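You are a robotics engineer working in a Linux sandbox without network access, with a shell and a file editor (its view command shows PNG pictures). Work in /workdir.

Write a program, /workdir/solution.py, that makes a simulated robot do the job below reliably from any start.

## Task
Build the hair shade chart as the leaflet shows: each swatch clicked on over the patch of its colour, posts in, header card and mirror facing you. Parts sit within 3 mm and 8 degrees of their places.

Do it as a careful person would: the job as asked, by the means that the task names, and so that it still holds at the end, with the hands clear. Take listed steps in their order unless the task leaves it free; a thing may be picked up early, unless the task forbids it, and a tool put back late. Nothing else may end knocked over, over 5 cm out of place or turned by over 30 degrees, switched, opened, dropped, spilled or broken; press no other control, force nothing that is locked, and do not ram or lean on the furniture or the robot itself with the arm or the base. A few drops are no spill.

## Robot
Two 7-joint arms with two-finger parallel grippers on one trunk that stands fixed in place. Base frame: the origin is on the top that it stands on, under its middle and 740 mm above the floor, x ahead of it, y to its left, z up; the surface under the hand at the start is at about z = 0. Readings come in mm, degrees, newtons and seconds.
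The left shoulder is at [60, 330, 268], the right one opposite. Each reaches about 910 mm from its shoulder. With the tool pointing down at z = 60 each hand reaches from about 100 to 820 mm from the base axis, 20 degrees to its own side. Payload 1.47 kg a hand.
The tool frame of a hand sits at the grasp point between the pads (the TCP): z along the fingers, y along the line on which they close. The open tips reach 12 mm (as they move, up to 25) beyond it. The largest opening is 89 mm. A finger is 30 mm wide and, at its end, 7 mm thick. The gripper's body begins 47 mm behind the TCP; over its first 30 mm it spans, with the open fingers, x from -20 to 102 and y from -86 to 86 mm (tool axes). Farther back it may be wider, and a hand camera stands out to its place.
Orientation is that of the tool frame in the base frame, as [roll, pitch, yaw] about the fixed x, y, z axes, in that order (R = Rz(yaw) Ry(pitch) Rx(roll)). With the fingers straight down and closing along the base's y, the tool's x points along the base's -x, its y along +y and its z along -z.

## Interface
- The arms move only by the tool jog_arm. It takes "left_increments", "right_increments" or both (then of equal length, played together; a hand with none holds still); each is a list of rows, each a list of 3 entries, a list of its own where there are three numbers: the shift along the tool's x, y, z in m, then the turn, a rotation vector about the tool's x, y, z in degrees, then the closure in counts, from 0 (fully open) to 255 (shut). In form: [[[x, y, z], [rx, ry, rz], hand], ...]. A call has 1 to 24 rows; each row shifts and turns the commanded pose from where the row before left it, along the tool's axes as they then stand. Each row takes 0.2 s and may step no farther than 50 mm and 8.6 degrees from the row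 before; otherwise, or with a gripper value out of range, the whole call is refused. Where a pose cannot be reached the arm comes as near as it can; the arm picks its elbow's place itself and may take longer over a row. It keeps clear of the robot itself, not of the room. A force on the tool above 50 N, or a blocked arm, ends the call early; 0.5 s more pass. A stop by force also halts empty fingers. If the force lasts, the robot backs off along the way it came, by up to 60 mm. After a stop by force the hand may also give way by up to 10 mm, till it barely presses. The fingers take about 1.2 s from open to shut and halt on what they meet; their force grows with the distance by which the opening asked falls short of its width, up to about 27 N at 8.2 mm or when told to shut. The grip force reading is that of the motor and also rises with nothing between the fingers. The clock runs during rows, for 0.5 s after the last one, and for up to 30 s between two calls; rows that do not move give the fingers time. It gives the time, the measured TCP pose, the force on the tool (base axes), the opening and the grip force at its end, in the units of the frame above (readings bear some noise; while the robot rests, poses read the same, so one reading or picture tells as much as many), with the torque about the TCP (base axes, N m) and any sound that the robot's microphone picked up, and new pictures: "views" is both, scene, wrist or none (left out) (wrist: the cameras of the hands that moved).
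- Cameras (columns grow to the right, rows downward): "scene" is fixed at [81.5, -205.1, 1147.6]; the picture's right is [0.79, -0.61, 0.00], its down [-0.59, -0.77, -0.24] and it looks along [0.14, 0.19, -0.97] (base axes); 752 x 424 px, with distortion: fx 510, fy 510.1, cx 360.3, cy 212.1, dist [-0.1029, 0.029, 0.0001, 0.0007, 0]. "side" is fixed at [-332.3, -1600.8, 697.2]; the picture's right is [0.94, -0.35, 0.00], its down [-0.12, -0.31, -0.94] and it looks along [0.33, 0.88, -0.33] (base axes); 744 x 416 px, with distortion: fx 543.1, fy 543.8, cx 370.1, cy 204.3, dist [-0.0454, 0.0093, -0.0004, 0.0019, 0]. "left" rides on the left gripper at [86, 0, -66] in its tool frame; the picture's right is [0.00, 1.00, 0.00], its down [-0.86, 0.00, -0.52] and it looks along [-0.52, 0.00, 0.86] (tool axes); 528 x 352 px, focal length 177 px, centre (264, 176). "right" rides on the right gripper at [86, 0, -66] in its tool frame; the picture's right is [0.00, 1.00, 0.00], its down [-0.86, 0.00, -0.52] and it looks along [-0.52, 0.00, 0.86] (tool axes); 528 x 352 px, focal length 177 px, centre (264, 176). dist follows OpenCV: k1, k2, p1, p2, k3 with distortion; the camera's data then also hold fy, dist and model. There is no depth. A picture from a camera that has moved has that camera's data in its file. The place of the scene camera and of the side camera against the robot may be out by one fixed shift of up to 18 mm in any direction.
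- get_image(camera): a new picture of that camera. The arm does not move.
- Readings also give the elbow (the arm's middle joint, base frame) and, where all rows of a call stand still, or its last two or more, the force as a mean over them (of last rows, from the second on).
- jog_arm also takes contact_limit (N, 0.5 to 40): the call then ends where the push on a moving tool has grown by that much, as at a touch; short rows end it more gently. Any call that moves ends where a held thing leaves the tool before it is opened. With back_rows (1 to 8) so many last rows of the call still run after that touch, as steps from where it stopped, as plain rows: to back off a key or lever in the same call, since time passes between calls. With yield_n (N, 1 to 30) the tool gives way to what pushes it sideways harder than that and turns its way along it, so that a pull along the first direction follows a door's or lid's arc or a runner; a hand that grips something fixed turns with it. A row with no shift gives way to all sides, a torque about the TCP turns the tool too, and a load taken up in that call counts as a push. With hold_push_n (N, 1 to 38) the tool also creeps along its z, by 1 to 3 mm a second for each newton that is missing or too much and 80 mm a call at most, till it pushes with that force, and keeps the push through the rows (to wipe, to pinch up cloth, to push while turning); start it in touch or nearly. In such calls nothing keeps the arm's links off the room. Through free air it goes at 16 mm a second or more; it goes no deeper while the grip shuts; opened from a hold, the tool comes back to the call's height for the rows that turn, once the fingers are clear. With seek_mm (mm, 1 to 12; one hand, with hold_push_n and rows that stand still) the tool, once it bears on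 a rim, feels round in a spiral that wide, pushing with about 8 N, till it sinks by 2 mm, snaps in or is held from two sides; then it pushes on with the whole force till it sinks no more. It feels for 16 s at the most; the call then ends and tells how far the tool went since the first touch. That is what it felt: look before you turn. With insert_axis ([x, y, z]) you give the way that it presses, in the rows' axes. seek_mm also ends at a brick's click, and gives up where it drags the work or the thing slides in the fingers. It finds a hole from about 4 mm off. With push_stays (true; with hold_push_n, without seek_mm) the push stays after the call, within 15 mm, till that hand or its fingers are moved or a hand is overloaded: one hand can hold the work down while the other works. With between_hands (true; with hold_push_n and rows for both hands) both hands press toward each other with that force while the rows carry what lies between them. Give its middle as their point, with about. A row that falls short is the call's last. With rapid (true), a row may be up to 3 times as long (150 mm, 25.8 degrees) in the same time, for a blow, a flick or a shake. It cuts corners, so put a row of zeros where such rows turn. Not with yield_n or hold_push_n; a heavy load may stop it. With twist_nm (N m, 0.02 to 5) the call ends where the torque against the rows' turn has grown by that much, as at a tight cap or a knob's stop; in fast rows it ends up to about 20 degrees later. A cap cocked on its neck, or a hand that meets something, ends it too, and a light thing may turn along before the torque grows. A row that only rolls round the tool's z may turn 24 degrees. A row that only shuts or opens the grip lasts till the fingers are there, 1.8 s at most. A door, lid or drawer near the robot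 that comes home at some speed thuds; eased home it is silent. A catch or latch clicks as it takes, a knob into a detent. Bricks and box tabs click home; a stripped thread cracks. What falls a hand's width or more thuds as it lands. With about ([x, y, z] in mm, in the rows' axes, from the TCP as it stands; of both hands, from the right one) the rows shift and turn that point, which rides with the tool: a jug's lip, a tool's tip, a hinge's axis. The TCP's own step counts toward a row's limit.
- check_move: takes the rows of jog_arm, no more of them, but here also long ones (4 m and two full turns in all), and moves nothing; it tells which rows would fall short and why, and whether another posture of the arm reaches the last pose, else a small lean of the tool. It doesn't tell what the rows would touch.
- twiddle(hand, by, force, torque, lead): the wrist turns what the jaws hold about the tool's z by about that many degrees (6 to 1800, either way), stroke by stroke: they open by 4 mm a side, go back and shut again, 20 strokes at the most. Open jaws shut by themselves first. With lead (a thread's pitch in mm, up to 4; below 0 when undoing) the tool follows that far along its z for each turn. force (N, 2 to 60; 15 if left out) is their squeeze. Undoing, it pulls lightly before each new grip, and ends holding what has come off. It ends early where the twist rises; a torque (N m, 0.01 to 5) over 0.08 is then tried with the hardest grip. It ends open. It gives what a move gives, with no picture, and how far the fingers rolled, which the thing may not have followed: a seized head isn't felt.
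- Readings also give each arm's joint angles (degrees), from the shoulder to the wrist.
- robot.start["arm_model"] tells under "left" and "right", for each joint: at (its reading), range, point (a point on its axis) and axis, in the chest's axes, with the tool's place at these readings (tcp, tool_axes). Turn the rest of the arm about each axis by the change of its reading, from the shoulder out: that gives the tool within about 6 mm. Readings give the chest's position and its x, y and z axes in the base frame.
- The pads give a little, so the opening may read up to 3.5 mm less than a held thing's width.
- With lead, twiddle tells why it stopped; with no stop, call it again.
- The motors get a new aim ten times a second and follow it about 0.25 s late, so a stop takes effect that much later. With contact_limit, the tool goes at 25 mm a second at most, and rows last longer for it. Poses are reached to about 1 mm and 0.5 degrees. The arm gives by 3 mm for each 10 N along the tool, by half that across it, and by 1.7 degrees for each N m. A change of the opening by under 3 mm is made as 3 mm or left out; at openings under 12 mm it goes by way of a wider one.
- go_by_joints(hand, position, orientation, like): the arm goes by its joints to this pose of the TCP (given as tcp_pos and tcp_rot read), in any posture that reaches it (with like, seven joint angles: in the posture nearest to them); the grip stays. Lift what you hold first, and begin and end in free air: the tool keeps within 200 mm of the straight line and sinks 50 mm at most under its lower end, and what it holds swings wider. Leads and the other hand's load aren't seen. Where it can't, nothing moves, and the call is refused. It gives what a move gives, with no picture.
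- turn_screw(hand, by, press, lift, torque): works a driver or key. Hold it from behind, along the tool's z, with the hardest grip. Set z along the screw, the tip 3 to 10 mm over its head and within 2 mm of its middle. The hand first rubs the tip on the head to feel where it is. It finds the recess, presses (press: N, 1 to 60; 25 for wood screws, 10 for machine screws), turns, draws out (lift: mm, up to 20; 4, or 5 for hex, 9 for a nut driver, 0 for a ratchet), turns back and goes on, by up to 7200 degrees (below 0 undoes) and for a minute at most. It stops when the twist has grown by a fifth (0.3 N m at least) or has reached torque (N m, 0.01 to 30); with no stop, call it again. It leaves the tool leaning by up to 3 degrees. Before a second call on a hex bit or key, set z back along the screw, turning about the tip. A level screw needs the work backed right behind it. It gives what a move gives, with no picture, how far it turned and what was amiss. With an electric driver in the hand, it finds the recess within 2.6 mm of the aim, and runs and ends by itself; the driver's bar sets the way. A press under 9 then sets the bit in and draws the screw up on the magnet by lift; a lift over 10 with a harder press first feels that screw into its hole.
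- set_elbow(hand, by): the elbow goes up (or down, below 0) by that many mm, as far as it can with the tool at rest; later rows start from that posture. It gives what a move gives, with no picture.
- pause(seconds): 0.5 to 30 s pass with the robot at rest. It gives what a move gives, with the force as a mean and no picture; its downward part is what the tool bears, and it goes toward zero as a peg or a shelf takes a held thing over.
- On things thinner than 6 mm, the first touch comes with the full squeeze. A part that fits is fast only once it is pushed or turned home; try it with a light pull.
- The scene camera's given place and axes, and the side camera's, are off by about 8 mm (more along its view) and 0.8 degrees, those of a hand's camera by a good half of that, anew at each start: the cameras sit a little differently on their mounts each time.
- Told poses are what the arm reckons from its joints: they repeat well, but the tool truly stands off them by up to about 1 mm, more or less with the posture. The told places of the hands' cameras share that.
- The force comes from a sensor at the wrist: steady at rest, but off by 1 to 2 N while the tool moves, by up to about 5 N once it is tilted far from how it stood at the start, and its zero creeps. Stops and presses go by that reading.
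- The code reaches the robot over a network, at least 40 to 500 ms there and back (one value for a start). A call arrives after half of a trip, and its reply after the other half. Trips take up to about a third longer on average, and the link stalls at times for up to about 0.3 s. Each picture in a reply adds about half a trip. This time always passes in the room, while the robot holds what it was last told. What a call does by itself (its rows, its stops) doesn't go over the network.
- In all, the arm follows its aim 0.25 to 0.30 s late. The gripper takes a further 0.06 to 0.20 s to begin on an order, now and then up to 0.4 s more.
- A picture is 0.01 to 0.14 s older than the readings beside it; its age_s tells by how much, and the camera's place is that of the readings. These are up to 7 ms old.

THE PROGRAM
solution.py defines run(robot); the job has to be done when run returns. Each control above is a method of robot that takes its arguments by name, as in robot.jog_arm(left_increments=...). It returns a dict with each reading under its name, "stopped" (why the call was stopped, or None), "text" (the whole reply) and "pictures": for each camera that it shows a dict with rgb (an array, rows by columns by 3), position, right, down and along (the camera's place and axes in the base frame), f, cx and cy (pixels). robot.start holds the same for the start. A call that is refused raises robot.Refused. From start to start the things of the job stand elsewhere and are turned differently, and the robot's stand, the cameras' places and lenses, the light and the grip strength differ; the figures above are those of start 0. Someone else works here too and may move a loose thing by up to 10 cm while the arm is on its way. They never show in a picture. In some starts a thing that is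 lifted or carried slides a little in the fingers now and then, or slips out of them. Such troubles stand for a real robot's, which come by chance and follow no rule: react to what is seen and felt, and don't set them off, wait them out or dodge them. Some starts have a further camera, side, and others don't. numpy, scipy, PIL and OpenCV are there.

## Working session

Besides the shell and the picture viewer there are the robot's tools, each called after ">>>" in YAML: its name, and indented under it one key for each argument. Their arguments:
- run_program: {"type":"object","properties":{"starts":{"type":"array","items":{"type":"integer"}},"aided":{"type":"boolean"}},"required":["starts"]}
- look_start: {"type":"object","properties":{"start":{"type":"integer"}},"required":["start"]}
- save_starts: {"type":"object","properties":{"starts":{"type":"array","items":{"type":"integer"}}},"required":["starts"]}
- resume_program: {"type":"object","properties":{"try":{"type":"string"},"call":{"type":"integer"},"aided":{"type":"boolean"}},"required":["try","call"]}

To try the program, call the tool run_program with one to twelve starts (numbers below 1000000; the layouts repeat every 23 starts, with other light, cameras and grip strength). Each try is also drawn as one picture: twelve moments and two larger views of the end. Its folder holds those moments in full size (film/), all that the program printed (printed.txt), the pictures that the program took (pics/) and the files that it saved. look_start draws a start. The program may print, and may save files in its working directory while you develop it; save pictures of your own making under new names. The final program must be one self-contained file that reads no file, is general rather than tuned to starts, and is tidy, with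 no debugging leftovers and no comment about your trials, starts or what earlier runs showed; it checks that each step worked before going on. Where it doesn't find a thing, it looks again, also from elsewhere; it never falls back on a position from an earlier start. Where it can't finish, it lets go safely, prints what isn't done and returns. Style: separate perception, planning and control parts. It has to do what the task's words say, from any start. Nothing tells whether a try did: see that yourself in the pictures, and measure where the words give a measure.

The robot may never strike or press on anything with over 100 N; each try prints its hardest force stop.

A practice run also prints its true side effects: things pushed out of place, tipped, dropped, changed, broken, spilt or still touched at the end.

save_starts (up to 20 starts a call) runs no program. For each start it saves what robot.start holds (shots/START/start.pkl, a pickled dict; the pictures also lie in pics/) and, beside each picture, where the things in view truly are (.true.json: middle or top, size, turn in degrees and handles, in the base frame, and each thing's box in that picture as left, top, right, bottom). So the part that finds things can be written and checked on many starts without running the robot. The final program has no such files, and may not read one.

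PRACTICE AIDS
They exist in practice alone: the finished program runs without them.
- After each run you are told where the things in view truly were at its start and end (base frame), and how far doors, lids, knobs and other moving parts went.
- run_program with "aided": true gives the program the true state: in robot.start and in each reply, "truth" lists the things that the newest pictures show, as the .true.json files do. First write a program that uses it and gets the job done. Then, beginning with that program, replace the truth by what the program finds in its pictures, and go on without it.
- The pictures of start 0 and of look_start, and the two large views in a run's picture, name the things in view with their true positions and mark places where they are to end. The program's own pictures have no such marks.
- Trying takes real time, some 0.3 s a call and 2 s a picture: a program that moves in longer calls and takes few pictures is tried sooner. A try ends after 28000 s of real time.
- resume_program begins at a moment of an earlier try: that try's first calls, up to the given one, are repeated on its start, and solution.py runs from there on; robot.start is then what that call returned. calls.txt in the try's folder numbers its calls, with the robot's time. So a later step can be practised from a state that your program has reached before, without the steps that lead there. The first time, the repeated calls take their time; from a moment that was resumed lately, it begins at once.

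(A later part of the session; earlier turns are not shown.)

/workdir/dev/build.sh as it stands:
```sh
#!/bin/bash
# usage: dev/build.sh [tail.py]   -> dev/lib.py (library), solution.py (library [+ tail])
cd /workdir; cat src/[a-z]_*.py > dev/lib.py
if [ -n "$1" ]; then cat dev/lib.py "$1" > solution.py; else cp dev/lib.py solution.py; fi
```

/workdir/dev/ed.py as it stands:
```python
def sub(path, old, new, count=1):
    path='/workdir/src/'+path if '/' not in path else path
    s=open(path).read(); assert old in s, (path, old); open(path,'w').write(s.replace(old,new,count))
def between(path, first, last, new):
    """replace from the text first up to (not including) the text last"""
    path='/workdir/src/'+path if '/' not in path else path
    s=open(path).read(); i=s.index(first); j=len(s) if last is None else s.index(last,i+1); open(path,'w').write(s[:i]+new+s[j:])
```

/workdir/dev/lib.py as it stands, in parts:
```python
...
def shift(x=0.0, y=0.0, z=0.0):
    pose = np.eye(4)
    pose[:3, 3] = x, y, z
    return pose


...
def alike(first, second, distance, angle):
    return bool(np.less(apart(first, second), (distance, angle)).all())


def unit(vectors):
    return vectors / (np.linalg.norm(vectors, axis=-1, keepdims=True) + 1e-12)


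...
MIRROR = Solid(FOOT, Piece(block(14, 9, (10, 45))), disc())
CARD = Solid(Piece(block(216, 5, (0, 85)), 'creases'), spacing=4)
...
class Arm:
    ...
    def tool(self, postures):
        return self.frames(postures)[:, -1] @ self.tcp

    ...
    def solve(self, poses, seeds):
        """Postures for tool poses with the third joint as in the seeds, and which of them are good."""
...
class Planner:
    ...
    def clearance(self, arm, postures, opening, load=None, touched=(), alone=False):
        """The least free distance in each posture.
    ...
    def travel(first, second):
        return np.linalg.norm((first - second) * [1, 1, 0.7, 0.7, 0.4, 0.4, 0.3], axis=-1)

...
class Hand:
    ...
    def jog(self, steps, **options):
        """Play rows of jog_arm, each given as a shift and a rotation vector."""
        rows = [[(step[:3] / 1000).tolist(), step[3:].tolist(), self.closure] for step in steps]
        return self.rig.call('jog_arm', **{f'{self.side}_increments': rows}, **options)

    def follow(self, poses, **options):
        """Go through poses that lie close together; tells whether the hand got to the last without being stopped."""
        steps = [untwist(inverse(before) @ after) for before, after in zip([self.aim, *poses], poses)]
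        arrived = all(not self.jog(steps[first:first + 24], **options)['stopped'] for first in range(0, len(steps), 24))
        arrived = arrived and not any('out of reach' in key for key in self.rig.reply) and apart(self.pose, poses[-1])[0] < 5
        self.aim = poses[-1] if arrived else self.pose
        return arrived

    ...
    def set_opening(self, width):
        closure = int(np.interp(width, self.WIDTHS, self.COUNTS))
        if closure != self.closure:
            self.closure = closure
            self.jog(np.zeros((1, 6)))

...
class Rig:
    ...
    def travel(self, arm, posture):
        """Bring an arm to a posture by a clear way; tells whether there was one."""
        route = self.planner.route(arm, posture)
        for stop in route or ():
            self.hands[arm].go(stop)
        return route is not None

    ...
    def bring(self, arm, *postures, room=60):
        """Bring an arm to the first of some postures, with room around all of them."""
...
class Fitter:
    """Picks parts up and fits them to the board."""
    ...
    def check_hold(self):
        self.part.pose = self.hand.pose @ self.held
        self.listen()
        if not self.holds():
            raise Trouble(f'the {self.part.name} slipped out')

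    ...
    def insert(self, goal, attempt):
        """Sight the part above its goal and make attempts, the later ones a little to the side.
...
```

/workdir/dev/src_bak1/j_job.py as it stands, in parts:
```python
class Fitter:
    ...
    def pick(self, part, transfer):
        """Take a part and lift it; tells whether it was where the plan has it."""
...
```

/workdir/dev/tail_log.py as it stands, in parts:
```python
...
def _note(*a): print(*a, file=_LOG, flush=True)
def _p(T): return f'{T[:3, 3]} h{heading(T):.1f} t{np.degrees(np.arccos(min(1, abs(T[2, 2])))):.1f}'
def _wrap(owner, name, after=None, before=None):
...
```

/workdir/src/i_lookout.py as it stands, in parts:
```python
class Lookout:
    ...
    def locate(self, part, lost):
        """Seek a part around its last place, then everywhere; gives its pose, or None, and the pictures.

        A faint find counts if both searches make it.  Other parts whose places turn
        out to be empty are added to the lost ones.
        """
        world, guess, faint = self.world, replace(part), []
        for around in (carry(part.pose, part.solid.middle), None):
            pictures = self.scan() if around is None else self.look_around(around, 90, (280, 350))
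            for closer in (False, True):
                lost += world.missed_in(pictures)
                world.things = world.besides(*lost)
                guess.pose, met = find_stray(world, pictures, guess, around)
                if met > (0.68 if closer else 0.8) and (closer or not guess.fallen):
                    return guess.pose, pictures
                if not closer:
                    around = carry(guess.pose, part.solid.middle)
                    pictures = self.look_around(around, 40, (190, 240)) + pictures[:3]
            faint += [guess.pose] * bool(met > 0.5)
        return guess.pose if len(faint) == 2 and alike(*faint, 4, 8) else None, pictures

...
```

View /workdir/runs/032_start132/film.png

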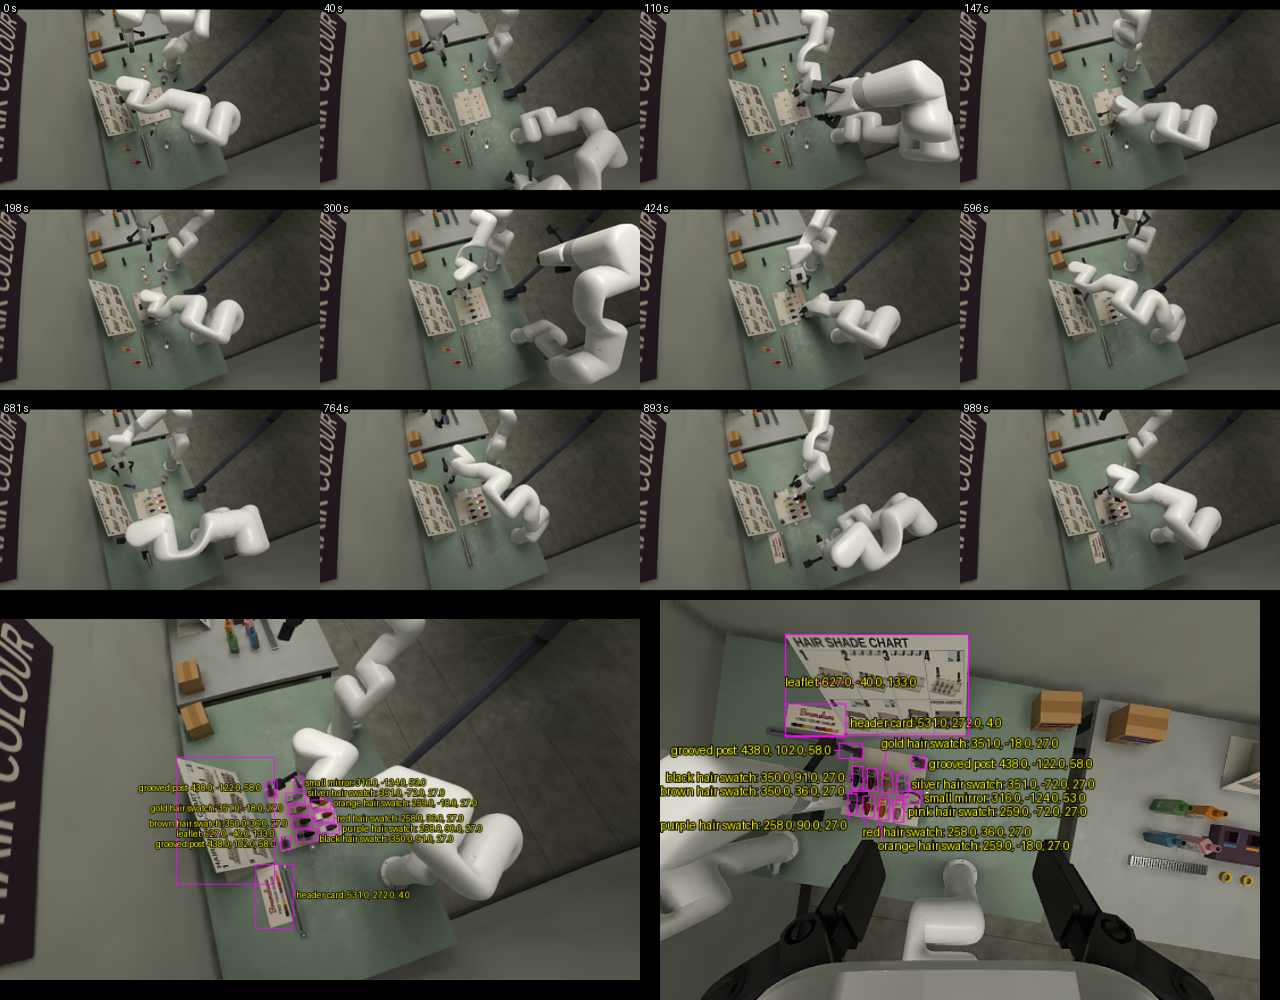

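```bash
cd /workdir; sed -n '350,412p' runs/032_start128/log.txt | cut -c1-250 | grep -v "board offset\|picture"; echo ......; sed -n '191,207p' runs/032_start132/log.txt | cut -c1-260; echo ......; sed -n '525,540p;641,660p' runs/032_start120/log.txt | cut -c1-200
```

```text
  #242 455s go l [400.4 527.4 396.1] F [0.1 0.2 0.4] T [-0.04, 0.03, -0.01] w 25.2    
  #243 457s go r [216.8 162.9 471.8] F [ 0.1  0.5 -0.2] T [-0.07, 0.01, -0.01] w 24.0    
  #244 460s go r [ 60.2 -76.3 629.7] F [ 1.1  0.8 -0.1] T [-0.1, 0.14, 0.08] w 24.0    
  #245 462s go l [554.5  88.1 302.6] F [-0.1  0.   0.4] T [-0.01, 0.0, -0.01] w 25.2    
  #246 465s go l [ 174.1 -328.5  155.6] F [0.3 0.3 0.4] T [-0.04, 0.04, -0.02] w 25.2    
     fit [-0.6  1.6  0.   0.   0.  -1.9] 0.8
     fit [ 3.4  0.6  0.   0.   0.  -0.7] 0.54
  #248 466s jo l [ 172.8 -328.2  155.5] F [0.4 0.2 0.3] T [-0.03, 0.06, -0.02] w 25.2    
  #249 469s jo l [ 172.7 -328.1  109. ] F [0.5 0.2 0.6] T [-0.02, 0.06, -0.02] w 25.2 {'contact_limit': 5.0}   {'left hand out of reach, approached as far as the arm can': "row 2 (row 2: the arm would meet the robot's body; short by 14.0 mm and 0.0 d
   sameness 1.0
TROUBLE the fingers met something on their way to the post
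TROUBLE the post slipped out
TROUBLE the post slipped out
  #251 470s jo l [ 172.8 -328.   109.1] F [0.4 0.2 0.6] T [-0.03, 0.06, -0.02] w 25.2    
  #252 471s jo l [ 172.9 -328.   169.4] F [0.3 0.3 0.2] T [-0.05, 0.05, -0.02] w 25.2    
SEARCH ['post']
  #253 473s jo l [ 172.9 -328.1  168.6] F [0.4 0.2 0.4] T [-0.03, 0.07, -0.02] w 88.8    
  #254 474s go l [ 211.4 -308.9  210.5] F [0.5 0.4 0.5] T [-0.06, 0.05, -0.01] w 88.8    
  #256 476s jo r [ 60.1 -76.5 629.5] F [1.2 0.8 0.3] T [-0.12, 0.15, 0.09] w 88.8    
  #257 480s go l [447.7 261.3 394.7] F [0.1 0.2 0.4] T [-0.04, 0.04, -0.02] w 88.8    
  #258 482s go r [ 413.1 -155.7  394.7] F [0.1 0.2 0. ] T [-0.04, -0.01, 0.0] w 88.8    
  #259 484s go r [ 191.3 -384.9  210.2] F [ 0.6  0.9 -0.1] T [-0.11, 0.09, 0.05] w 88.8    
  #261 488s go r [ 412.8 -158.1  394.7] F [-0.2  0.1 -0.1] T [-0.02, -0.04, 0.0] w 88.8    
  #262 490s go r [ 60.2 -75.8 629. ] F [ 1.1  0.5 -0.1] T [-0.05, 0.14, 0.08] w 88.8    
  #263 495s go l [ 162.7 -240.4  267.6] F [ 0.  -0.5  0.7] T [0.11, 0.01, -0.01] w 88.8    
STRAY post [ 164.1 -337.     0. ] h37.5 t0.0 [0.0, 0.0, 1.0] 0.74 
  #265 505s go l [ 193.2 -321.1  177. ] F [0.6 0.3 0.5] T [-0.04, 0.09, -0.02] w 88.8    
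  #267 508s go l [447.2 261.6 395.6] F [0.1 0.4 0.4] T [-0.06, 0.04, -0.01] w 88.8    
  #268 511s go r [ 384.7 -107.4  395.3] F [-0.2  0.1 -0.2] T [-0.01, -0.04, 0.0] w 88.8    
  #269 514s go r [ 192.8 -353.   177.6] F [0.5 0.8 0.3] T [-0.11, 0.04, 0.04] w 88.8    
  #271 515s go r [ 197.9 -336.9  177.5] F [ 0.   0.5 -0.3] T [-0.07, 0.01, 0.03] w 88.8    
STRAY post [ 164.2 -337.     0. ] h130.6 t0.0 [0.0, 0.0, 1.0] 0.69 
PLAN post [ 164.2 -337.     0. ] h130.6 t0.0 left grip 20 lean 14 14 TAIL cost 28.2 = g20.9 p5.6 q0.0 -> [ 261.6 -167.8    0. ] h130.6 t0.0
  #273 546s jo l [447.5 260.7 395.1] F [0.1 0.3 0.3] T [-0.06, 0.04, -0.02] w 28.3    
  #274 548s go r [ 280.2 -202.9  629.9] F [ 0.4 -0.3  0. ] T [0.04, 0.05, 0.03] w 88.8    
  #275 551s go l [441.6 -65.5 297.7] F [0.2 0.3 0.4] T [-0.04, 0.03, -0.02] w 28.3    
  #276 553s go l [ 178.5 -324.3  147. ] F [0.3 0.4 0.3] T [-0.07, 0.05, -0.02] w 28.3    
     fit [2.4 1.2 0.  0.  0.  4.6] 0.68
     fit [ 1.2 -1.1  0.   0.   0.   0.1] 0.77
PLAN post [ 162.6 -337.     0. ] h-139.3 t0.0 left grip 16 lean 14 14 TAIL cost 29.2 = g20.9 p6.5 q0.0 -> [ 261.6 -167.8    0. ] h-139.3 t0.0
  #278 571s jo l [ 178.2 -324.3  146.7] F [0.6 0.3 0.2] T [-0.05, 0.09, -0.04] w 24.5    
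  #279 574s go l [400.6 133.6 395.4] F [0.  0.5 0.1] T [-0.07, 0.02, -0.02] w 24.5    
  #280 577s go l [ 176.6 -324.9  146.5] F [0.6 0.3 0.5] T [-0.04, 0.09, -0.03] w 24.0    
     fit [-0.1  0.1  0.   0.   0.   0.1] 0.84
     fit [-1.2 -0.   0.   0.   0.   5. ] 0.66
  #282 578s jo l [ 177.  -324.7  146.6] F [0.5 0.3 0.5] T [-0.04, 0.08, -0.04] w 24.5    
  #283 581s jo l [ 177.2 -324.5   84.4] F [0.4 0.3 0.4] T [-0.04, 0.07, -0.03] w 24.0 {'contact_limit': 5.0}   
......
PLAN swatch for patch 5 [ 144.2 -310.7    0. ] h102.8 t0.0 left grip 0 lean 28 28 DRAG cost 21.5 = g19.4 p0.4 q0.0 -> [ 218.1 -280.1    0. ] h102.8 t0.0
  #136 300s jo l [ 59.8  76.5 630.4] F [0.1 0.  0.1] T [0.0, 0.02, -0.01] w 0.0    
  #137 302s go r [ 310.  -286.4  630.4] F [ 0.  -0.1  0.2] T [0.01, 0.02, 0.01] w 34.4    
  #138 305s go l [ 204.5 -252.1  203.5] F [ 0.4 -0.2  0.6] T [0.02, 0.01, -0.02] w 0.0    
  #139 306s go l [ 173.1 -304.2  143.5] F [ 0.  -0.3  0.2] T [0.03, 0.02, -0.03] w 0.0    
  #140 picture 42 left [ 279.7 -280.2  165.1]
     fit [-2.1  1.1  0.   0.   0.   0.5] 0.9
  #141 308s jo l [ 172.7 -305.7  143.8] F [ 0.5 -0.1  0.1] T [0.0, 0.08, -0.02] w 0.0    
  #142 312s jo l [ 172.9 -305.8   46.7] F [ 0.2 -0.3  0.5] T [0.04, 0.02, -0.04] w 0.0 {'contact_limit': 5.0}   
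  #143 picture 43 scene
   sameness 0.99
  #144 315s jo l [ 173.4 -306.4   40.6] F [-0.1  0.2  1.5] T [0.03, 0.0, -0.03] w 0.0 {'contact_limit': 3}  row 5: the force on the tool changed by as much as was asked; the comm 
  #145 319s jo l [ 244.5 -273.9   28.4] F [-2.6 -1.3  5.7] T [0.02, 0.09, -0.03] w 0.0 {'hold_push_n': 5}   
  #146 320s go l [ 245.8 -273.5   28.6] F [-0.4  0.6  1.9] T [0.05, 0.04, -0.02] w 0.0    
  #147 322s jo l [ 245.9 -273.9  143.3] F [-0.2 -0.1  0.6] T [0.02, -0.04, -0.02] w 0.0    
SEARCH ['swatch for patch 5']
  #148 325s jo l [ 245.7 -274.   143.2] F [-0.1  0.   0.4] T [0.01, -0.02, -0.02] w 88.7    
......
  #365 850s jo l [447.  110.4 184.2] F [ 0.4 -0.4 -0.8] T [0.04, 0.08, 0.03] w 4.8 {'contact_limit': 3}   
  #366 851s jo l [446.  109.8 182.3] F [ 0.7 -0.1 -0.9] T [0.0, 0.11, 0.03] w 4.8 {'contact_limit': 3}   
  #367 853s jo l [443.7 107.6 179.1] F [ 0.5  0.  -0.8] T [-0.01, 0.08, 0.03] w 4.8 {'contact_limit': 3}   
  #368 854s jo l [443.8 107.6 173.1] F [ 0.3 -0.2 -1. ] T [0.0, 0.06, 0.03] w 4.8 {'contact_limit': 3}   
  #369 858s jo l [443.5 107.6 124.8] F [ 0.8 -0.4 -1.3] T [-0.08, 0.02, 0.04] w 4.8 {'contact_limit': 8}   
  #370 859s jo l [443.8 107.5 122.2] F [ 1.1 -0.1 -0.2] T [-0.08, 0.14, 0.05] w 4.8 {'contact_limit': 2}  row 2: the force on the tool changed by as much as was asked; the comm 
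  #371 860s jo l [443.7 107.6 122.2] F [ 0.6  0.  -0.6] T [-0.01, 0.11, 0.03] w 16.1    
  #372 862s jo l [443.5 107.3 182.7] F [ 0.1  0.  -0.7] T [0.0, 0.03, 0.03] w 16.1    
SEARCH []
PLAN mirror [ 172.8 -207.2    0. ] h88.5 t0.0 left grip 58 lean 0 0  cost 7.7 = g0.0 p4.4 q2.0 -> [273.5 117.8   6. ] h-135.0 t0.0
  #373 865s jo l [443.6 107.2 182.3] F [ 0.3  0.  -0.4] T [0.01, 0.07, 0.02] w 73.7    
  #374 867s go l [309.6 286.  630.4] F [ 0.2  0.1 -0.7] T [0.0, -0.01, 0.02] w 73.7    
  #375 870s go r [ 279.3 -202.7  630.1] F [ 0.3 -0.3 -0.6] T [0.08, -0.02, 0.04] w 88.8    
TROUBLE there is no clear way for the left arm
SEARCH ['mirror']
  #376 873s go r [ 215.8 -178.6  209.9] F [-0.5 -0.7 -0.4] T [0.07, -0.1, -0.04] w 88.8    
STRAY mirror [ 172.2 -207.     0. ] h86.5 t0.0 [0.0, 0.0, 1.0] 0.71 
PLAN mirror [ 172.2 -207.     0. ] h86.5 t0.0 left grip 58 lean 0 0  cost 9.3 = g0.0 p0.0 q2.0 -> [273.5 117.8   6. ] h-135.0 t0.0
  #465 1134s jo l [ 151.2 -177.8  177.4] F [ 0.3  0.  -0.8] T [-0.04, 0.05, 0.01] w 73.7    
  #466 1135s go l [ 163.  -206.5  144. ] F [-0.1  0.1 -0.7] T [0.0, 0.01, 0.04] w 73.7    
  #467 picture 114 left [  69.1 -200.7  213.3]
     fit [-0.5 -0.8  0.   0.   0.   0.7] 0.78
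  #468 1137s jo l [ 163.8 -207.3  143.6] F [ 0.3  0.1 -1.3] T [-0.01, 0.08, 0.03] w 73.7    
  #469 1141s jo l [ 163.6 -206.8   78.1] F [ 0.6  0.1 -0.9] T [-0.01, 0.11, 0.03] w 73.7 {'contact_limit': 5.0}   
  #470 picture 115 scene
   sameness 0.99
  #471 1144s jo l [ 163.9 -206.8   79.1] F [ 0.5  0.1 -0.6] T [-0.01, 0.1, 0.03] w 57.6    
  #472 1145s jo l [ 164.2 -206.9  131.2] F [ 0.4  0.  -1.7] T [0.01, 0.09, 0.02] w 57.6    
  #473 1149s go l [280.3 111.7 136.8] F [ 0.8  0.2 -1.7] T [-0.03, 0.14, 0.02] w 57.6    
  #474 1150s jo l [280.4 111.2 136.9] F [ 0.7  0.4 -1.5] T [-0.06, 0.12, 0.02] w 57.6    
  #475 1153s go r [169.1  48.8 439.7] F [ 0.3 -0.2 -0.5] T [0.08, -0.02, 0.04] w 88.8    
  #476 1155s go r [169.2  49.1 350. ] F [ 0.2  0.1 -0.5] T [0.04, -0.02, 0.02] w 88.8    
  #477 1156s go r [169.   49.1 239.6] F [ 0.3  0.  -0.4] T [0.05, 0.0, 0.04] w 88.8    
  #478 picture 116 left [345.3  43.5 206.3]
  #479 picture 117 right [ 71.7  -7.8 226. ]
   board offset [-0.5 -0.4 -0.2 -0.  -0.   0. ]
```

```bash
cd /workdir && python3 - <<'EOF'
import sys; sys.path.insert(0,'dev')
from ed import *
sub('i_lookout.py','''        A faint find counts if both searches make it.  Other parts whose places turn
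        out to be empty are added to the lost ones.
        """
        world, guess, faint = self.world, replace(part), []
''','''        A faint find counts where the part was before, or if both searches make it.
        Other parts whose places turn out to be empty are added to the lost ones.
        """
        world, guess, faint = self.world, replace(part), []
''')
sub('i_lookout.py','''                if met > (0.68 if closer else 0.8) and (closer or not guess.fallen):
''','''                needed = 0.6 if alike(guess.pose, part.pose, 4, 8) else 0.68 if closer else 0.8
                if met > needed and (closer or not guess.fallen):
''')
EOF
cat > dev/tail_slip.py <<'EOF'


# ---- dev: let some parts fall on purpose on their way, then go on as usual
_lift = Fitter.lift; _seen = []; _chance = []
def _lift2(self):
    _lift(self)
    part, hand, transfer = self.part, self.hand, _LAST[0]
    if not _chance:
        _chance.append(np.random.default_rng(int(abs(self.rig.robot.start['left_tcp_pos'][0]) * 10) + _SEED))
        _chance.append(set(_chance[0].choice(8, _SWATCHES, replace=False)) | {_chance[0].choice((8, 9, 10))})
    chance, chosen = _chance
    if part in _seen: return
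    _seen.append(part)
    if part.solid is CARD or (len(_seen) - 1 not in chosen and part.solid is not MIRROR): return
    first, last = transfer.pick.postures[-1], transfer.place.postures[-1]
    self.rig.bring(transfer.arm, *transfer.place.postures[::-2])
    share = min(1, chance.uniform(0.05, 1.25))
    between = first + share * (last - first)
    if share < 1 and self.planner.clearance(hand.arm, between[None], hand.arm.opening, hand.arm.load)[0] > 25:
        self.rig.travel(hand.arm, between)
    way = unit(np.diff(hand.arm.tool(np.array([first, last]))[:, :2, 3], axis=0)[0])
    hand.closure = int(np.interp(self.grip.release + 6, hand.WIDTHS, hand.COUNTS))
    stride = chance.choice((5, 12, 20)) if share < 1 else 1
    q, ok = hand.arm.solve(np.array([shift(*way * stride * k) @ hand.aim for k in (1, 2, 3)]), np.tile(hand.arm.posture, (3, 1)))
    if not ok.all() or self.planner.clearance(hand.arm, q, hand.arm.opening + 14, hand.arm.load).min() < 10: stride = 1
    hand.follow([shift(*way * stride * k) @ hand.aim for k in (1, 2, 3)])
    hand.jog(np.zeros((2, 6))); hand.set_opening(0)
    _note('DEV DROP', part.name, round(share, 2), stride, _p(hand.pose @ self.held))
    self.check_hold()
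Fitter.lift = _lift2
_LAST = [None]; _SEED = 1; _SWATCHES = 2
_wrap(Errand, 'plan', lambda r, *a: _LAST.__setitem__(0, r))
EOF
cat dev/tail_log.py dev/tail_slip.py > /tmp/tail.py; dev/build.sh /tmp/tail.py
```

```text
(no output)
```

>>> run_program:
  starts: [100,101,102,103,104,105,106,107,108,109,110,111]
  aided: true

```text
start 100: the program ran to its end; ended at 1368 s after 573 calls; force stops 0; side effects: none; picture: runs/033_start100/film.png
truly, at the start (base frame, mm): grooved post middle [158.0, -15.0, 52.0], turned 43.0 degrees; grooved post middle [95.0, -94.0, 52.0], turned -135.0 degrees; header card middle [465.0, 410.0, 47.0], turned -90.0 degrees; small mirror middle [483.0, -120.0, 47.0], turned 165.0 degrees; black hair swatch middle [465.0, -235.0, 9.0], turned 13.0 degrees; brown hair swatch middle [397.0, 327.0, 9.0], turned 148.0 degrees; gold hair swatch middle [645.0, -253.0, 9.0], turned -126.0 degrees; silver hair swatch middle [233.0, 385.0, 9.0], turned 35.0 degrees; purple hair swatch middle [360.0, -220.0, 9.0], turned 169.0 degrees; red hair swatch middle [356.0, 414.0, 9.0], turned -64.0 degrees; orange hair swatch middle [605.0, 323.0, 9.0], turned 75.0 degrees; pink hair swatch middle [211.0, -337.0, 9.0], turned 85.0 degrees; leaflet middle [651.0, 35.0, 133.0], turned -92.0 degrees
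truly, at the end (base frame, mm): grooved post middle [437.0, 203.0, 58.0], turned -90.0 degrees; grooved post middle [439.0, -22.0, 58.0], turned 90.0 degrees; header card middle [439.0, 89.0, 84.0], turned -90.0 degrees; small mirror middle [407.0, 19.0, 36.0], turned -11.0 degrees; black hair swatch middle [350.0, 190.0, 27.0], turned -90.0 degrees; brown hair swatch middle [350.0, 136.0, 27.0], turned -90.0 degrees; gold hair swatch middle [350.0, 82.0, 27.0], turned -90.0 degrees; silver hair swatch middle [351.0, 28.0, 27.0], turned -90.0 degrees; purple hair swatch middle [258.0, 190.0, 27.0], turned -90.0 degrees; red hair swatch middle [259.0, 136.0, 27.0], turned -91.0 degrees; orange hair swatch middle [258.0, 82.0, 27.0], turned -90.0 degrees; pink hair swatch middle [259.0, 28.0, 27.0], turned -89.0 degrees; leaflet middle [651.0, 35.0, 133.0], turned -92.0 degrees
Trouble: no hand can bring the mirror to its place.
Trouble: no hand can bring the mirror to its place.
Not fitted: mirror.

start 101: the program ran to its end; ended at 2526 s after 955 calls; force stops 0; side effects: none; picture: runs/033_start101/film.png
truly, at the start (base frame, mm): grooved post middle [217.0, -306.0, 52.0], turned -143.0 degrees; grooved post middle [480.0, -218.0, 52.0], turned -173.0 degrees; header card middle [415.0, 460.0, 47.0], turned -90.0 degrees; small mirror middle [380.0, -314.0, 47.0], turned -38.0 degrees; black hair swatch middle [116.0, 109.0, 9.0], turned 169.0 degrees; brown hair swatch middle [294.0, 405.0, 9.0], turned -29.0 degrees; gold hair swatch middle [270.0, -77.0, 9.0], turned -66.0 degrees; silver hair swatch middle [182.0, 488.0, 9.0], turned -153.0 degrees; purple hair swatch middle [333.0, -151.0, 9.0], turned 97.0 degrees;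 red hair swatch middle [202.0, 319.0, 9.0], turned -142.0 degrees; orange hair swatch middle [331.0, 574.0, 9.0], turned 155.0 degrees; pink hair swatch middle [121.0, -154.0, 9.0], turned 6.0 degrees; sealed tint gloves carton middle [630.0, -400.0, 45.0], turned -82.0 degrees; leaflet middle [582.0, 37.0, 133.0], turned -97.0 degrees; sealed cotton pads carton middle [630.0, -680.0, 45.0], turned -89.0 degrees
truly, at the end (base frame, mm): grooved post middle [387.0, 28.0, 58.0], turned 90.0 degrees; grooved post middle [387.0, 252.0, 58.0], turned 90.0 degrees; header card middle [387.0, 140.0, 84.0], turned -90.0 degrees; small mirror middle [265.0, 27.0, 53.0], turned -90.0 degrees; black hair swatch middle [300.0, 240.0, 27.0], turned -90.0 degrees; brown hair swatch middle [300.0, 186.0, 27.0], turned -90.0 degrees; gold hair swatch middle [300.0, 132.0, 27.0], turned -91.0 degrees; silver hair swatch middle [300.0, 78.0, 27.0], turned -90.0 degrees; purple hair swatch middle [208.0, 240.0, 27.0], turned -89.0 degrees; red hair swatch middle [208.0, 186.0, 27.0], turned -90.0 degrees; orange hair swatch middle [208.0, 132.0, 27.0], turned -90.0 degrees; pink hair swatch middle [208.0, 78.0, 27.0], turned -90.0 degrees; leaflet middle [582.0, 37.0, 133.0], turned -97.0 degrees
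Trouble: the swatch for patch 7 is lost.
The chart is built.

start 102: the program ran to its end; ended at 1545 s after 630 calls; force stops 0; side effects: none; picture: runs/033_start102/film.png
truly, at the start (base frame, mm): grooved post middle [452.0, -371.0, 52.0], turned -144.0 degrees; grooved post middle [258.0, -303.0, 52.0], turned 36.0 degrees; header card middle [465.0, 360.0, 47.0], turned -90.0 degrees; small mirror middle [434.0, -268.0, 47.0], turned -144.0 degrees; black hair swatch middle [150.0, -142.0, 9.0], turned -13.0 degrees; brown hair swatch middle [373.0, 298.0, 9.0], turned 63.0 degrees; gold hair swatch middle [69.0, -224.0, 9.0], turned -27.0 degrees; silver hair swatch middle [275.0, 216.0, 9.0], turned -110.0 degrees; purple hair swatch middle [264.0, -400.0, 9.0], turned -10.0 degrees; red hair swatch middle [376.0, 422.0, 9.0], turned -12.0 degrees; orange hair swatch middle [431.0, 445.0, 9.0], turned 7.0 degrees; pink hair swatch middle [502.0, -82.0, 9.0], turned -174.0 degrees; sealed tint gloves carton middle [680.0, -500.0, 45.0], turned -82.0 degrees; leaflet middle [657.0, 54.0, 133.0], turned -89.0 degrees
truly, at the end (base frame, mm): grooved post middle [438.0, -72.0, 58.0], turned -90.0 degrees; grooved post middle [438.0, 152.0, 58.0], turned -90.0 degrees; header card middle [437.0, 40.0, 84.0], turned -90.0 degrees; small mirror middle [316.0, -74.0, 53.0], turned -89.0 degrees; black hair swatch middle [350.0, 140.0, 27.0], turned -90.0 degrees; brown hair swatch middle [350.0, 86.0, 27.0], turned -90.0 degrees; gold hair swatch middle [351.0, 32.0, 27.0], turned -90.0 degrees; silver hair swatch middle [350.0, -22.0, 27.0], turned -90.0 degrees; purple hair swatch middle [258.0, 140.0, 27.0], turned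 -90.0 degrees; red hair swatch middle [258.0, 86.0, 27.0], turned -90.0 degrees; orange hair swatch middle [259.0, 32.0, 27.0], turned -90.0 degrees; pink hair swatch middle [259.0, -22.0, 27.0], turned -91.0 degrees; leaflet middle [657.0, 54.0, 133.0], turned -89.0 degrees
The chart is built.

start 103: the program ran to its end; ended at 1092 s after 535 calls; force stops 0; side effects: none; picture: runs/033_start103/film.png
truly, at the start (base frame, mm): grooved post middle [168.0, -6.0, 52.0], turned 134.0 degrees; grooved post middle [472.0, 11.0, 52.0], turned -27.0 degrees; header card middle [465.0, 510.0, 47.0], turned -90.0 degrees; small mirror middle [543.0, -89.0, 47.0], turned -39.0 degrees; black hair swatch middle [174.0, -191.0, 9.0], turned -166.0 degrees; brown hair swatch middle [86.0, 458.0, 9.0], turned 171.0 degrees; gold hair swatch middle [134.0, 109.0, 9.0], turned 138.0 degrees; silver hair swatch middle [278.0, 500.0, 9.0], turned -122.0 degrees; purple hair swatch middle [432.0, -185.0, 9.0], turned -106.0 degrees; red hair swatch middle [89.0, 589.0, 9.0], turned -79.0 degrees; orange hair swatch middle [361.0, 584.0, 9.0], turned -174.0 degrees; pink hair swatch middle [267.0, -22.0, 9.0], turned 35.0 degrees; leaflet middle [615.0, 225.0, 133.0], turned -92.0 degrees
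truly, at the end (base frame, mm): grooved post middle [392.0, 81.0, 26.0], turned -93.0 degrees; grooved post middle [420.0, 355.0, 23.0], turned -55.0 degrees; header card middle [437.0, 191.0, 72.0], turned -90.0 degrees; small mirror middle [316.0, 77.0, 53.0], turned -90.0 degrees; black hair swatch middle [350.0, 290.0, 27.0], turned -90.0 degrees; brown hair swatch middle [350.0, 236.0, 27.0], turned -90.0 degrees; gold hair swatch middle [350.0, 182.0, 27.0], turned -90.0 degrees; silver hair swatch middle [350.0, 128.0, 27.0], turned -90.0 degrees; purple hair swatch middle [258.0, 290.0, 27.0], turned -90.0 degrees; red hair swatch middle [258.0, 236.0, 27.0], turned -90.0 degrees; orange hair swatch middle [259.0, 182.0, 27.0], turned -90.0 degrees; pink hair swatch middle [258.0, 128.0, 27.0], turned -90.0 degrees; leaflet middle [615.0, 225.0, 133.0], turned -92.0 degrees
The chart is built.

start 104: the program ran to its end; ended at 1672 s after 658 calls; force stops 0; side effects: none; picture: runs/033_start104/film.png
truly, at the start (base frame, mm): grooved post middle [381.0, -136.0, 52.0], turned -80.0 degrees; grooved post middle [346.0, -276.0, 52.0], turned 27.0 degrees; header card middle [415.0, 460.0, 47.0], turned -90.0 degrees; small mirror middle [243.0, -230.0, 47.0], turned 134.0 degrees; black hair swatch middle [20.0, -117.0, 9.0], turned 22.0 degrees; brown hair swatch middle [227.0, 390.0, 9.0], turned 133.0 degrees; gold hair swatch middle [300.0, -100.0, 9.0], turned -179.0 degrees; silver hair swatch middle [32.0, 434.0, 9.0], turned -20.0 degrees; purple hair swatch middle [437.0, -270.0, 9.0], turned -49.0 degrees; red hair swatch middle [206.0, 593.0, 9.0], turned 68.0 degrees; orange hair swatch middle [32.0, 214.0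, 9.0], turned 120.0 degrees; pink hair swatch middle [327.0, -387.0, 9.0], turned -77.0 degrees; leaflet middle [592.0, 164.0, 133.0], turned -84.0 degrees; sealed tint gloves carton middle [630.0, -400.0, 45.0], turned -82.0 degrees
truly, at the end (base frame, mm): grooved post middle [387.0, 253.0, 58.0], turned -90.0 degrees; grooved post middle [387.0, 28.0, 58.0], turned 90.0 degrees; header card middle [387.0, 140.0, 84.0], turned -90.0 degrees; small mirror middle [165.0, -93.0, 10.0], turned -74.0 degrees; black hair swatch middle [300.0, 240.0, 27.0], turned -89.0 degrees; brown hair swatch middle [300.0, 186.0, 27.0], turned -90.0 degrees; gold hair swatch middle [300.0, 132.0, 27.0], turned -90.0 degrees; silver hair swatch middle [300.0, 78.0, 27.0], turned -90.0 degrees; purple hair swatch middle [208.0, 240.0, 27.0], turned -90.0 degrees; red hair swatch middle [208.0, 186.0, 27.0], turned -90.0 degrees; orange hair swatch middle [208.0, 132.0, 27.0], turned -90.0 degrees; pink hair swatch middle [208.0, 78.0, 27.0], turned -90.0 degrees; leaflet middle [592.0, 164.0, 133.0], turned -84.0 degrees
Trouble: no hand can bring the mirror to its place.
Trouble: no hand can bring the mirror to its place.
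Not fitted: mirror.

start 105: the program ran to its end; ended at 1017 s after 469 calls; force stops 0; side effects: none; picture: runs/033_start105/film.png
truly, at the start (base frame, mm): grooved post middle [381.0, -255.0, 52.0], turned 40.0 degrees; grooved post middle [164.0, -337.0, 52.0], turned -141.0 degrees; header card middle [465.0, 410.0, 47.0], turned -90.0 degrees; small mirror middle [531.0, -269.0, 47.0], turned 170.0 degrees; black hair swatch middle [255.0, -235.0, 9.0], turned -159.0 degrees; brown hair swatch middle [318.0, 324.0, 9.0], turned -26.0 degrees; gold hair swatch middle [143.0, 36.0, 9.0], turned -149.0 degrees; silver hair swatch middle [94.0, 430.0, 9.0], turned -5.0 degrees; purple hair swatch middle [337.0, -127.0, 9.0], turned 79.0 degrees; red hair swatch middle [273.0, 539.0, 9.0], turned -101.0 degrees; orange hair swatch middle [98.0, 167.0, 9.0], turned -74.0 degrees; pink hair swatch middle [389.0, -345.0, 9.0], turned -13.0 degrees; leaflet middle [652.0, 8.0, 133.0], turned -87.0 degrees; sealed tint gloves carton middle [680.0, -450.0, 45.0], turned -82.0 degrees
truly, at the end (base frame, mm): grooved post middle [437.0, 203.0, 58.0], turned -90.0 degrees; grooved post middle [437.0, -22.0, 58.0], turned 90.0 degrees; header card middle [437.0, 89.0, 84.0], turned -90.0 degrees; small mirror middle [316.0, -23.0, 53.0], turned -90.0 degrees; black hair swatch middle [350.0, 190.0, 27.0], turned -90.0 degrees; brown hair swatch middle [350.0, 136.0, 27.0], turned -90.0 degrees; gold hair swatch middle [350.0, 82.0, 27.0], turned -89.0 degrees; silver hair swatch middle [350.0, 28.0, 27.0], turned -90.0 degrees; purple hair swatch middle [258.0, 190.0, 27.0], turned -90.0 degrees; red hair swatch middle [258.0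, 136.0, 27.0], turned -90.0 degrees; orange hair swatch middle [258.0, 82.0, 27.0], turned -90.0 degrees; pink hair swatch middle [258.0, 28.0, 27.0], turned -90.0 degrees; leaflet middle [652.0, 8.0, 133.0], turned -87.0 degrees
The chart is built.

start 106: the program ran to its end; ended at 896 s after 446 calls; force stops 0; side effects: none; picture: runs/033_start106/film.png
truly, at the start (base frame, mm): grooved post middle [479.0, -119.0, 52.0], turned -180.0 degrees; grooved post middle [438.0, -173.0, 52.0], turned 16.0 degrees; header card middle [465.0, 410.0, 47.0], turned -90.0 degrees; small mirror middle [390.0, -345.0, 47.0], turned 117.0 degrees; black hair swatch middle [328.0, -123.0, 9.0], turned -60.0 degrees; brown hair swatch middle [120.0, 150.0, 9.0], turned 9.0 degrees; gold hair swatch middle [348.0, -444.0, 9.0], turned 27.0 degrees; silver hair swatch middle [283.0, 492.0, 9.0], turned -82.0 degrees; purple hair swatch middle [146.0, -84.0, 9.0], turned -7.0 degrees; red hair swatch middle [154.0, 248.0, 9.0], turned -136.0 degrees; orange hair swatch middle [311.0, 415.0, 9.0], turned -29.0 degrees; pink hair swatch middle [378.0, -245.0, 9.0], turned -77.0 degrees; leaflet middle [641.0, 26.0, 133.0], turned -83.0 degrees; sealed tint gloves carton middle [680.0, -450.0, 45.0], turned -82.0 degrees; sealed cotton pads carton middle [680.0, -730.0, 45.0], turned -89.0 degrees
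truly, at the end (base frame, mm): grooved post middle [437.0, 203.0, 58.0], turned -90.0 degrees; grooved post middle [437.0, -21.0, 58.0], turned -90.0 degrees; header card middle [437.0, 90.0, 84.0], turned -90.0 degrees; small mirror middle [316.0, -24.0, 53.0], turned -91.0 degrees; black hair swatch middle [350.0, 190.0, 27.0], turned -90.0 degrees; brown hair swatch middle [350.0, 136.0, 27.0], turned -90.0 degrees; gold hair swatch middle [350.0, 82.0, 27.0], turned -90.0 degrees; silver hair swatch middle [350.0, 28.0, 27.0], turned -90.0 degrees; purple hair swatch middle [258.0, 190.0, 27.0], turned -90.0 degrees; red hair swatch middle [258.0, 136.0, 27.0], turned -90.0 degrees; orange hair swatch middle [258.0, 82.0, 27.0], turned -90.0 degrees; pink hair swatch middle [258.0, 28.0, 27.0], turned -90.0 degrees; leaflet middle [641.0, 26.0, 133.0], turned -83.0 degrees
The chart is built.

start 107: the program ran to its end; ended at 953 s after 481 calls; force stops 0; side effects: none; picture: runs/033_start107/film.png
truly, at the start (base frame, mm): grooved post middle [297.0, -165.0, 52.0], turned -39.0 degrees; grooved post middle [457.0, -98.0, 52.0], turned 63.0 degrees; header card middle [465.0, 410.0, 47.0], turned -90.0 degrees; small mirror middle [150.0, -55.0, 47.0], turned 176.0 degrees; black hair swatch middle [152.0, 90.0, 9.0], turned -28.0 degrees; brown hair swatch middle [596.0, 414.0, 9.0], turned 160.0 degrees; gold hair swatch middle [461.0, -219.0, 9.0], turned -178.0 degrees; silver hair swatch middle [403.0, 394.0, 9.0], turned -13.0 degrees; purple hair swatch middle [591.0, -175.0, 9.0], turned 47.0 degrees; red hair swatch middle [210.0, 319.0, 9.0], turned -15.0 degrees; orange hair swatch middle [506.0, 127.0, 9.0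], turned -8.0 degrees; pink hair swatch middle [432.0, -319.0, 9.0], turned -74.0 degrees; leaflet middle [652.0, 102.0, 133.0], turned -92.0 degrees; sealed tint gloves carton middle [680.0, -450.0, 45.0], turned -82.0 degrees
truly, at the end (base frame, mm): grooved post middle [437.0, -22.0, 58.0], turned 90.0 degrees; grooved post middle [437.0, 203.0, 58.0], turned -90.0 degrees; header card middle [437.0, 89.0, 84.0], turned -90.0 degrees; small mirror middle [316.0, -23.0, 53.0], turned -90.0 degrees; black hair swatch middle [350.0, 190.0, 27.0], turned -90.0 degrees; brown hair swatch middle [350.0, 136.0, 27.0], turned -90.0 degrees; gold hair swatch middle [350.0, 82.0, 27.0], turned -90.0 degrees; silver hair swatch middle [350.0, 28.0, 27.0], turned -90.0 degrees; purple hair swatch middle [258.0, 190.0, 27.0], turned -90.0 degrees; red hair swatch middle [258.0, 136.0, 27.0], turned -90.0 degrees; orange hair swatch middle [258.0, 82.0, 27.0], turned -90.0 degrees; pink hair swatch middle [258.0, 28.0, 27.0], turned -90.0 degrees; leaflet middle [652.0, 102.0, 133.0], turned -92.0 degrees
The chart is built.

start 108: the program ran to its end; ended at 1402 s after 667 calls; force stops 0; side effects: none; picture: runs/033_start108/film.png
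truly, at the start (base frame, mm): grooved post middle [358.0, -185.0, 52.0], turned -48.0 degrees; grooved post middle [326.0, -479.0, 52.0], turned -11.0 degrees; header card middle [465.0, 310.0, 47.0], turned -90.0 degrees; small mirror middle [385.0, -400.0, 47.0], turned -41.0 degrees; black hair swatch middle [503.0, -392.0, 9.0], turned 143.0 degrees; brown hair swatch middle [342.0, 211.0, 9.0], turned -46.0 degrees; gold hair swatch middle [278.0, -242.0, 9.0], turned 146.0 degrees; silver hair swatch middle [367.0, 309.0, 9.0], turned -30.0 degrees; purple hair swatch middle [536.0, -535.0, 9.0], turned 55.0 degrees; red hair swatch middle [258.0, 459.0, 9.0], turned 137.0 degrees; orange hair swatch middle [246.0, 199.0, 9.0], turned 102.0 degrees; pink hair swatch middle [130.0, -90.0, 9.0], turned -118.0 degrees; leaflet middle [596.0, -66.0, 133.0], turned -94.0 degrees
truly, at the end (base frame, mm): grooved post middle [437.0, 103.0, 58.0], turned -90.0 degrees; grooved post middle [437.0, -122.0, 58.0], turned 90.0 degrees; header card middle [437.0, -10.0, 84.0], turned -90.0 degrees; small mirror middle [315.0, -123.0, 53.0], turned -90.0 degrees; black hair swatch middle [350.0, 90.0, 27.0], turned -90.0 degrees; brown hair swatch middle [350.0, 36.0, 27.0], turned -90.0 degrees; gold hair swatch middle [351.0, -18.0, 27.0], turned -90.0 degrees; silver hair swatch middle [351.0, -72.0, 27.0], turned -90.0 degrees; purple hair swatch middle [258.0, 90.0, 27.0], turned -91.0 degrees; red hair swatch middle [258.0, 36.0, 27.0], turned -90.0 degrees; orange hair swatch middle [259.0, -18.0, 27.0], turned -91.0 degrees; pink hair swatch middle [259.0, -72.0, 27.0], turned -90.0 degrees; leaflet middle [596.0, -66.0, 133.0], turned -94.0 degrees
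The chart is built.

start 109: the program ran to its end; ended at 1044 s after 463 calls; force stops 0; side effects: none; picture: runs/033_start109/film.png
truly, at the start (base frame, mm): grooved post middle [215.0, -436.0, 52.0], turned 5.0 degrees; grooved post middle [458.0, -463.0, 52.0], turned -31.0 degrees; header card middle [465.0, 310.0, 47.0], turned -90.0 degrees; small mirror middle [174.0, -183.0, 47.0], turned 142.0 degrees; black hair swatch middle [66.0, -178.0, 9.0], turned 130.0 degrees; brown hair swatch middle [390.0, 192.0, 9.0], turned 146.0 degrees; gold hair swatch middle [311.0, -256.0, 9.0], turned -171.0 degrees; silver hair swatch middle [307.0, 307.0, 9.0], turned -29.0 degrees; purple hair swatch middle [167.0, -307.0, 9.0], turned 104.0 degrees; red hair swatch middle [558.0, 374.0, 9.0], turned -96.0 degrees; orange hair swatch middle [603.0, 266.0, 9.0], turned -119.0 degrees; pink hair swatch middle [300.0, -378.0, 9.0], turned -35.0 degrees; leaflet middle [627.0, -40.0, 133.0], turned -81.0 degrees
truly, at the end (base frame, mm): grooved post middle [437.0, 102.0, 58.0], turned 90.0 degrees; grooved post middle [437.0, -122.0, 58.0], turned 90.0 degrees; header card middle [437.0, -11.0, 84.0], turned -90.0 degrees; small mirror middle [316.0, -124.0, 53.0], turned -90.0 degrees; black hair swatch middle [350.0, 90.0, 27.0], turned -90.0 degrees; brown hair swatch middle [350.0, 36.0, 27.0], turned -90.0 degrees; gold hair swatch middle [351.0, -18.0, 27.0], turned -90.0 degrees; silver hair swatch middle [351.0, -72.0, 27.0], turned -90.0 degrees; purple hair swatch middle [258.0, 90.0, 27.0], turned -90.0 degrees; red hair swatch middle [258.0, 36.0, 27.0], turned -90.0 degrees; orange hair swatch middle [259.0, -18.0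, 27.0], turned -90.0 degrees; pink hair swatch middle [259.0, -72.0, 27.0], turned -90.0 degrees; leaflet middle [627.0, -40.0, 133.0], turned -81.0 degrees
The chart is built.

start 110: the program ran to its end; ended at 1088 s after 469 calls; force stops 0; side effects: none; picture: runs/033_start110/film.png
truly, at the start (base frame, mm): grooved post middle [496.0, -107.0, 52.0], turned -108.0 degrees; grooved post middle [250.0, -235.0, 52.0], turned 179.0 degrees; header card middle [465.0, 410.0, 47.0], turned -90.0 degrees; small mirror middle [176.0, -365.0, 47.0], turned 83.0 degrees; black hair swatch middle [158.0, -24.0, 9.0], turned 31.0 degrees; brown hair swatch middle [541.0, 395.0, 9.0], turned -139.0 degrees; gold hair swatch middle [317.0, -151.0, 9.0], turned -64.0 degrees; silver hair swatch middle [233.0, 300.0, 9.0], turned 176.0 degrees; purple hair swatch middle [473.0, -224.0, 9.0], turned -116.0 degrees; red hair swatch middle [548.0, 534.0, 9.0], turned 78.0 degrees; orange hair swatch middle [362.0, 495.0, 9.0], turned 145.0 degrees; pink hair swatch middle [401.0, -311.0, 9.0], turned 75.0 degrees; leaflet middle [651.0, -30.0, 133.0], turned -93.0 degrees
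truly, at the end (base frame, mm): grooved post middle [437.0, 203.0, 58.0], turned 90.0 degrees; grooved post middle [437.0, -22.0, 58.0], turned 90.0 degrees; header card middle [437.0, 89.0, 84.0], turned -90.0 degrees; small mirror middle [316.0, -23.0, 53.0], turned -90.0 degrees; black hair swatch middle [350.0, 190.0, 27.0], turned -90.0 degrees; brown hair swatch middle [350.0, 136.0, 27.0], turned -90.0 degrees; gold hair swatch middle [350.0, 82.0, 27.0], turned -90.0 degrees; silver hair swatch middle [350.0, 28.0, 27.0], turned -90.0 degrees; purple hair swatch middle [258.0, 190.0, 27.0], turned -90.0 degrees; red hair swatch middle [258.0, 136.0, 27.0], turned -90.0 degrees; orange hair swatch middle [258.0, 82.0, 27.0], turned -90.0 degrees; pink hair swatch middle [258.0, 28.0, 27.0], turned -90.0 degrees; leaflet middle [651.0, -30.0, 133.0], turned -93.0 degrees
The chart is built.

start 111: the program ran to its end; ended at 1588 s after 666 calls; force stops 0; side effects: none; picture: runs/033_start111/film.png
truly, at the start (base frame, mm): grooved post middle [196.0, -427.0, 52.0], turned -42.0 degrees; grooved post middle [503.0, -158.0, 52.0], turned 0.0 degrees; header card middle [465.0, 310.0, 47.0], turned -90.0 degrees; small mirror middle [354.0, -494.0, 47.0], turned -90.0 degrees; black hair swatch middle [63.0, -176.0, 9.0], turned -115.0 degrees; brown hair swatch middle [630.0, 249.0, 9.0], turned 178.0 degrees; gold hair swatch middle [286.0, -223.0, 9.0], turned -31.0 degrees; silver hair swatch middle [335.0, 210.0, 9.0], turned 2.0 degrees; purple hair swatch middle [579.0, -384.0, 9.0], turned -16.0 degrees; red hair swatch middle [391.0, 366.0, 9.0], turned -142.0 degrees; orange hair swatch middle [134.0, 120.0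, 9.0], turned -67.0 degrees; pink hair swatch middle [365.0, -294.0, 9.0], turned 38.0 degrees; leaflet middle [648.0, -51.0, 133.0], turned -91.0 degrees; sealed tint gloves carton middle [680.0, -550.0, 45.0], turned -82.0 degrees
truly, at the end (base frame, mm): grooved post middle [438.0, -122.0, 58.0], turned 90.0 degrees; grooved post middle [438.0, 103.0, 58.0], turned 90.0 degrees; header card middle [438.0, -10.0, 84.0], turned -90.0 degrees; small mirror middle [316.0, -123.0, 53.0], turned -90.0 degrees; black hair swatch middle [350.0, 90.0, 27.0], turned -90.0 degrees; brown hair swatch middle [350.0, 36.0, 27.0], turned -90.0 degrees; gold hair swatch middle [350.0, -18.0, 27.0], turned -90.0 degrees; silver hair swatch middle [350.0, -72.0, 27.0], turned -90.0 degrees; purple hair swatch middle [258.0, 90.0, 27.0], turned -90.0 degrees; red hair swatch middle [258.0, 36.0, 27.0], turned -90.0 degrees; orange hair swatch middle [259.0, -18.0, 27.0], turned -89.0 degrees; pink hair swatch middle [258.0, -72.0, 27.0], turned -90.0 degrees; leaflet middle [648.0, -51.0, 133.0], turned -91.0 degrees
The chart is built.
```

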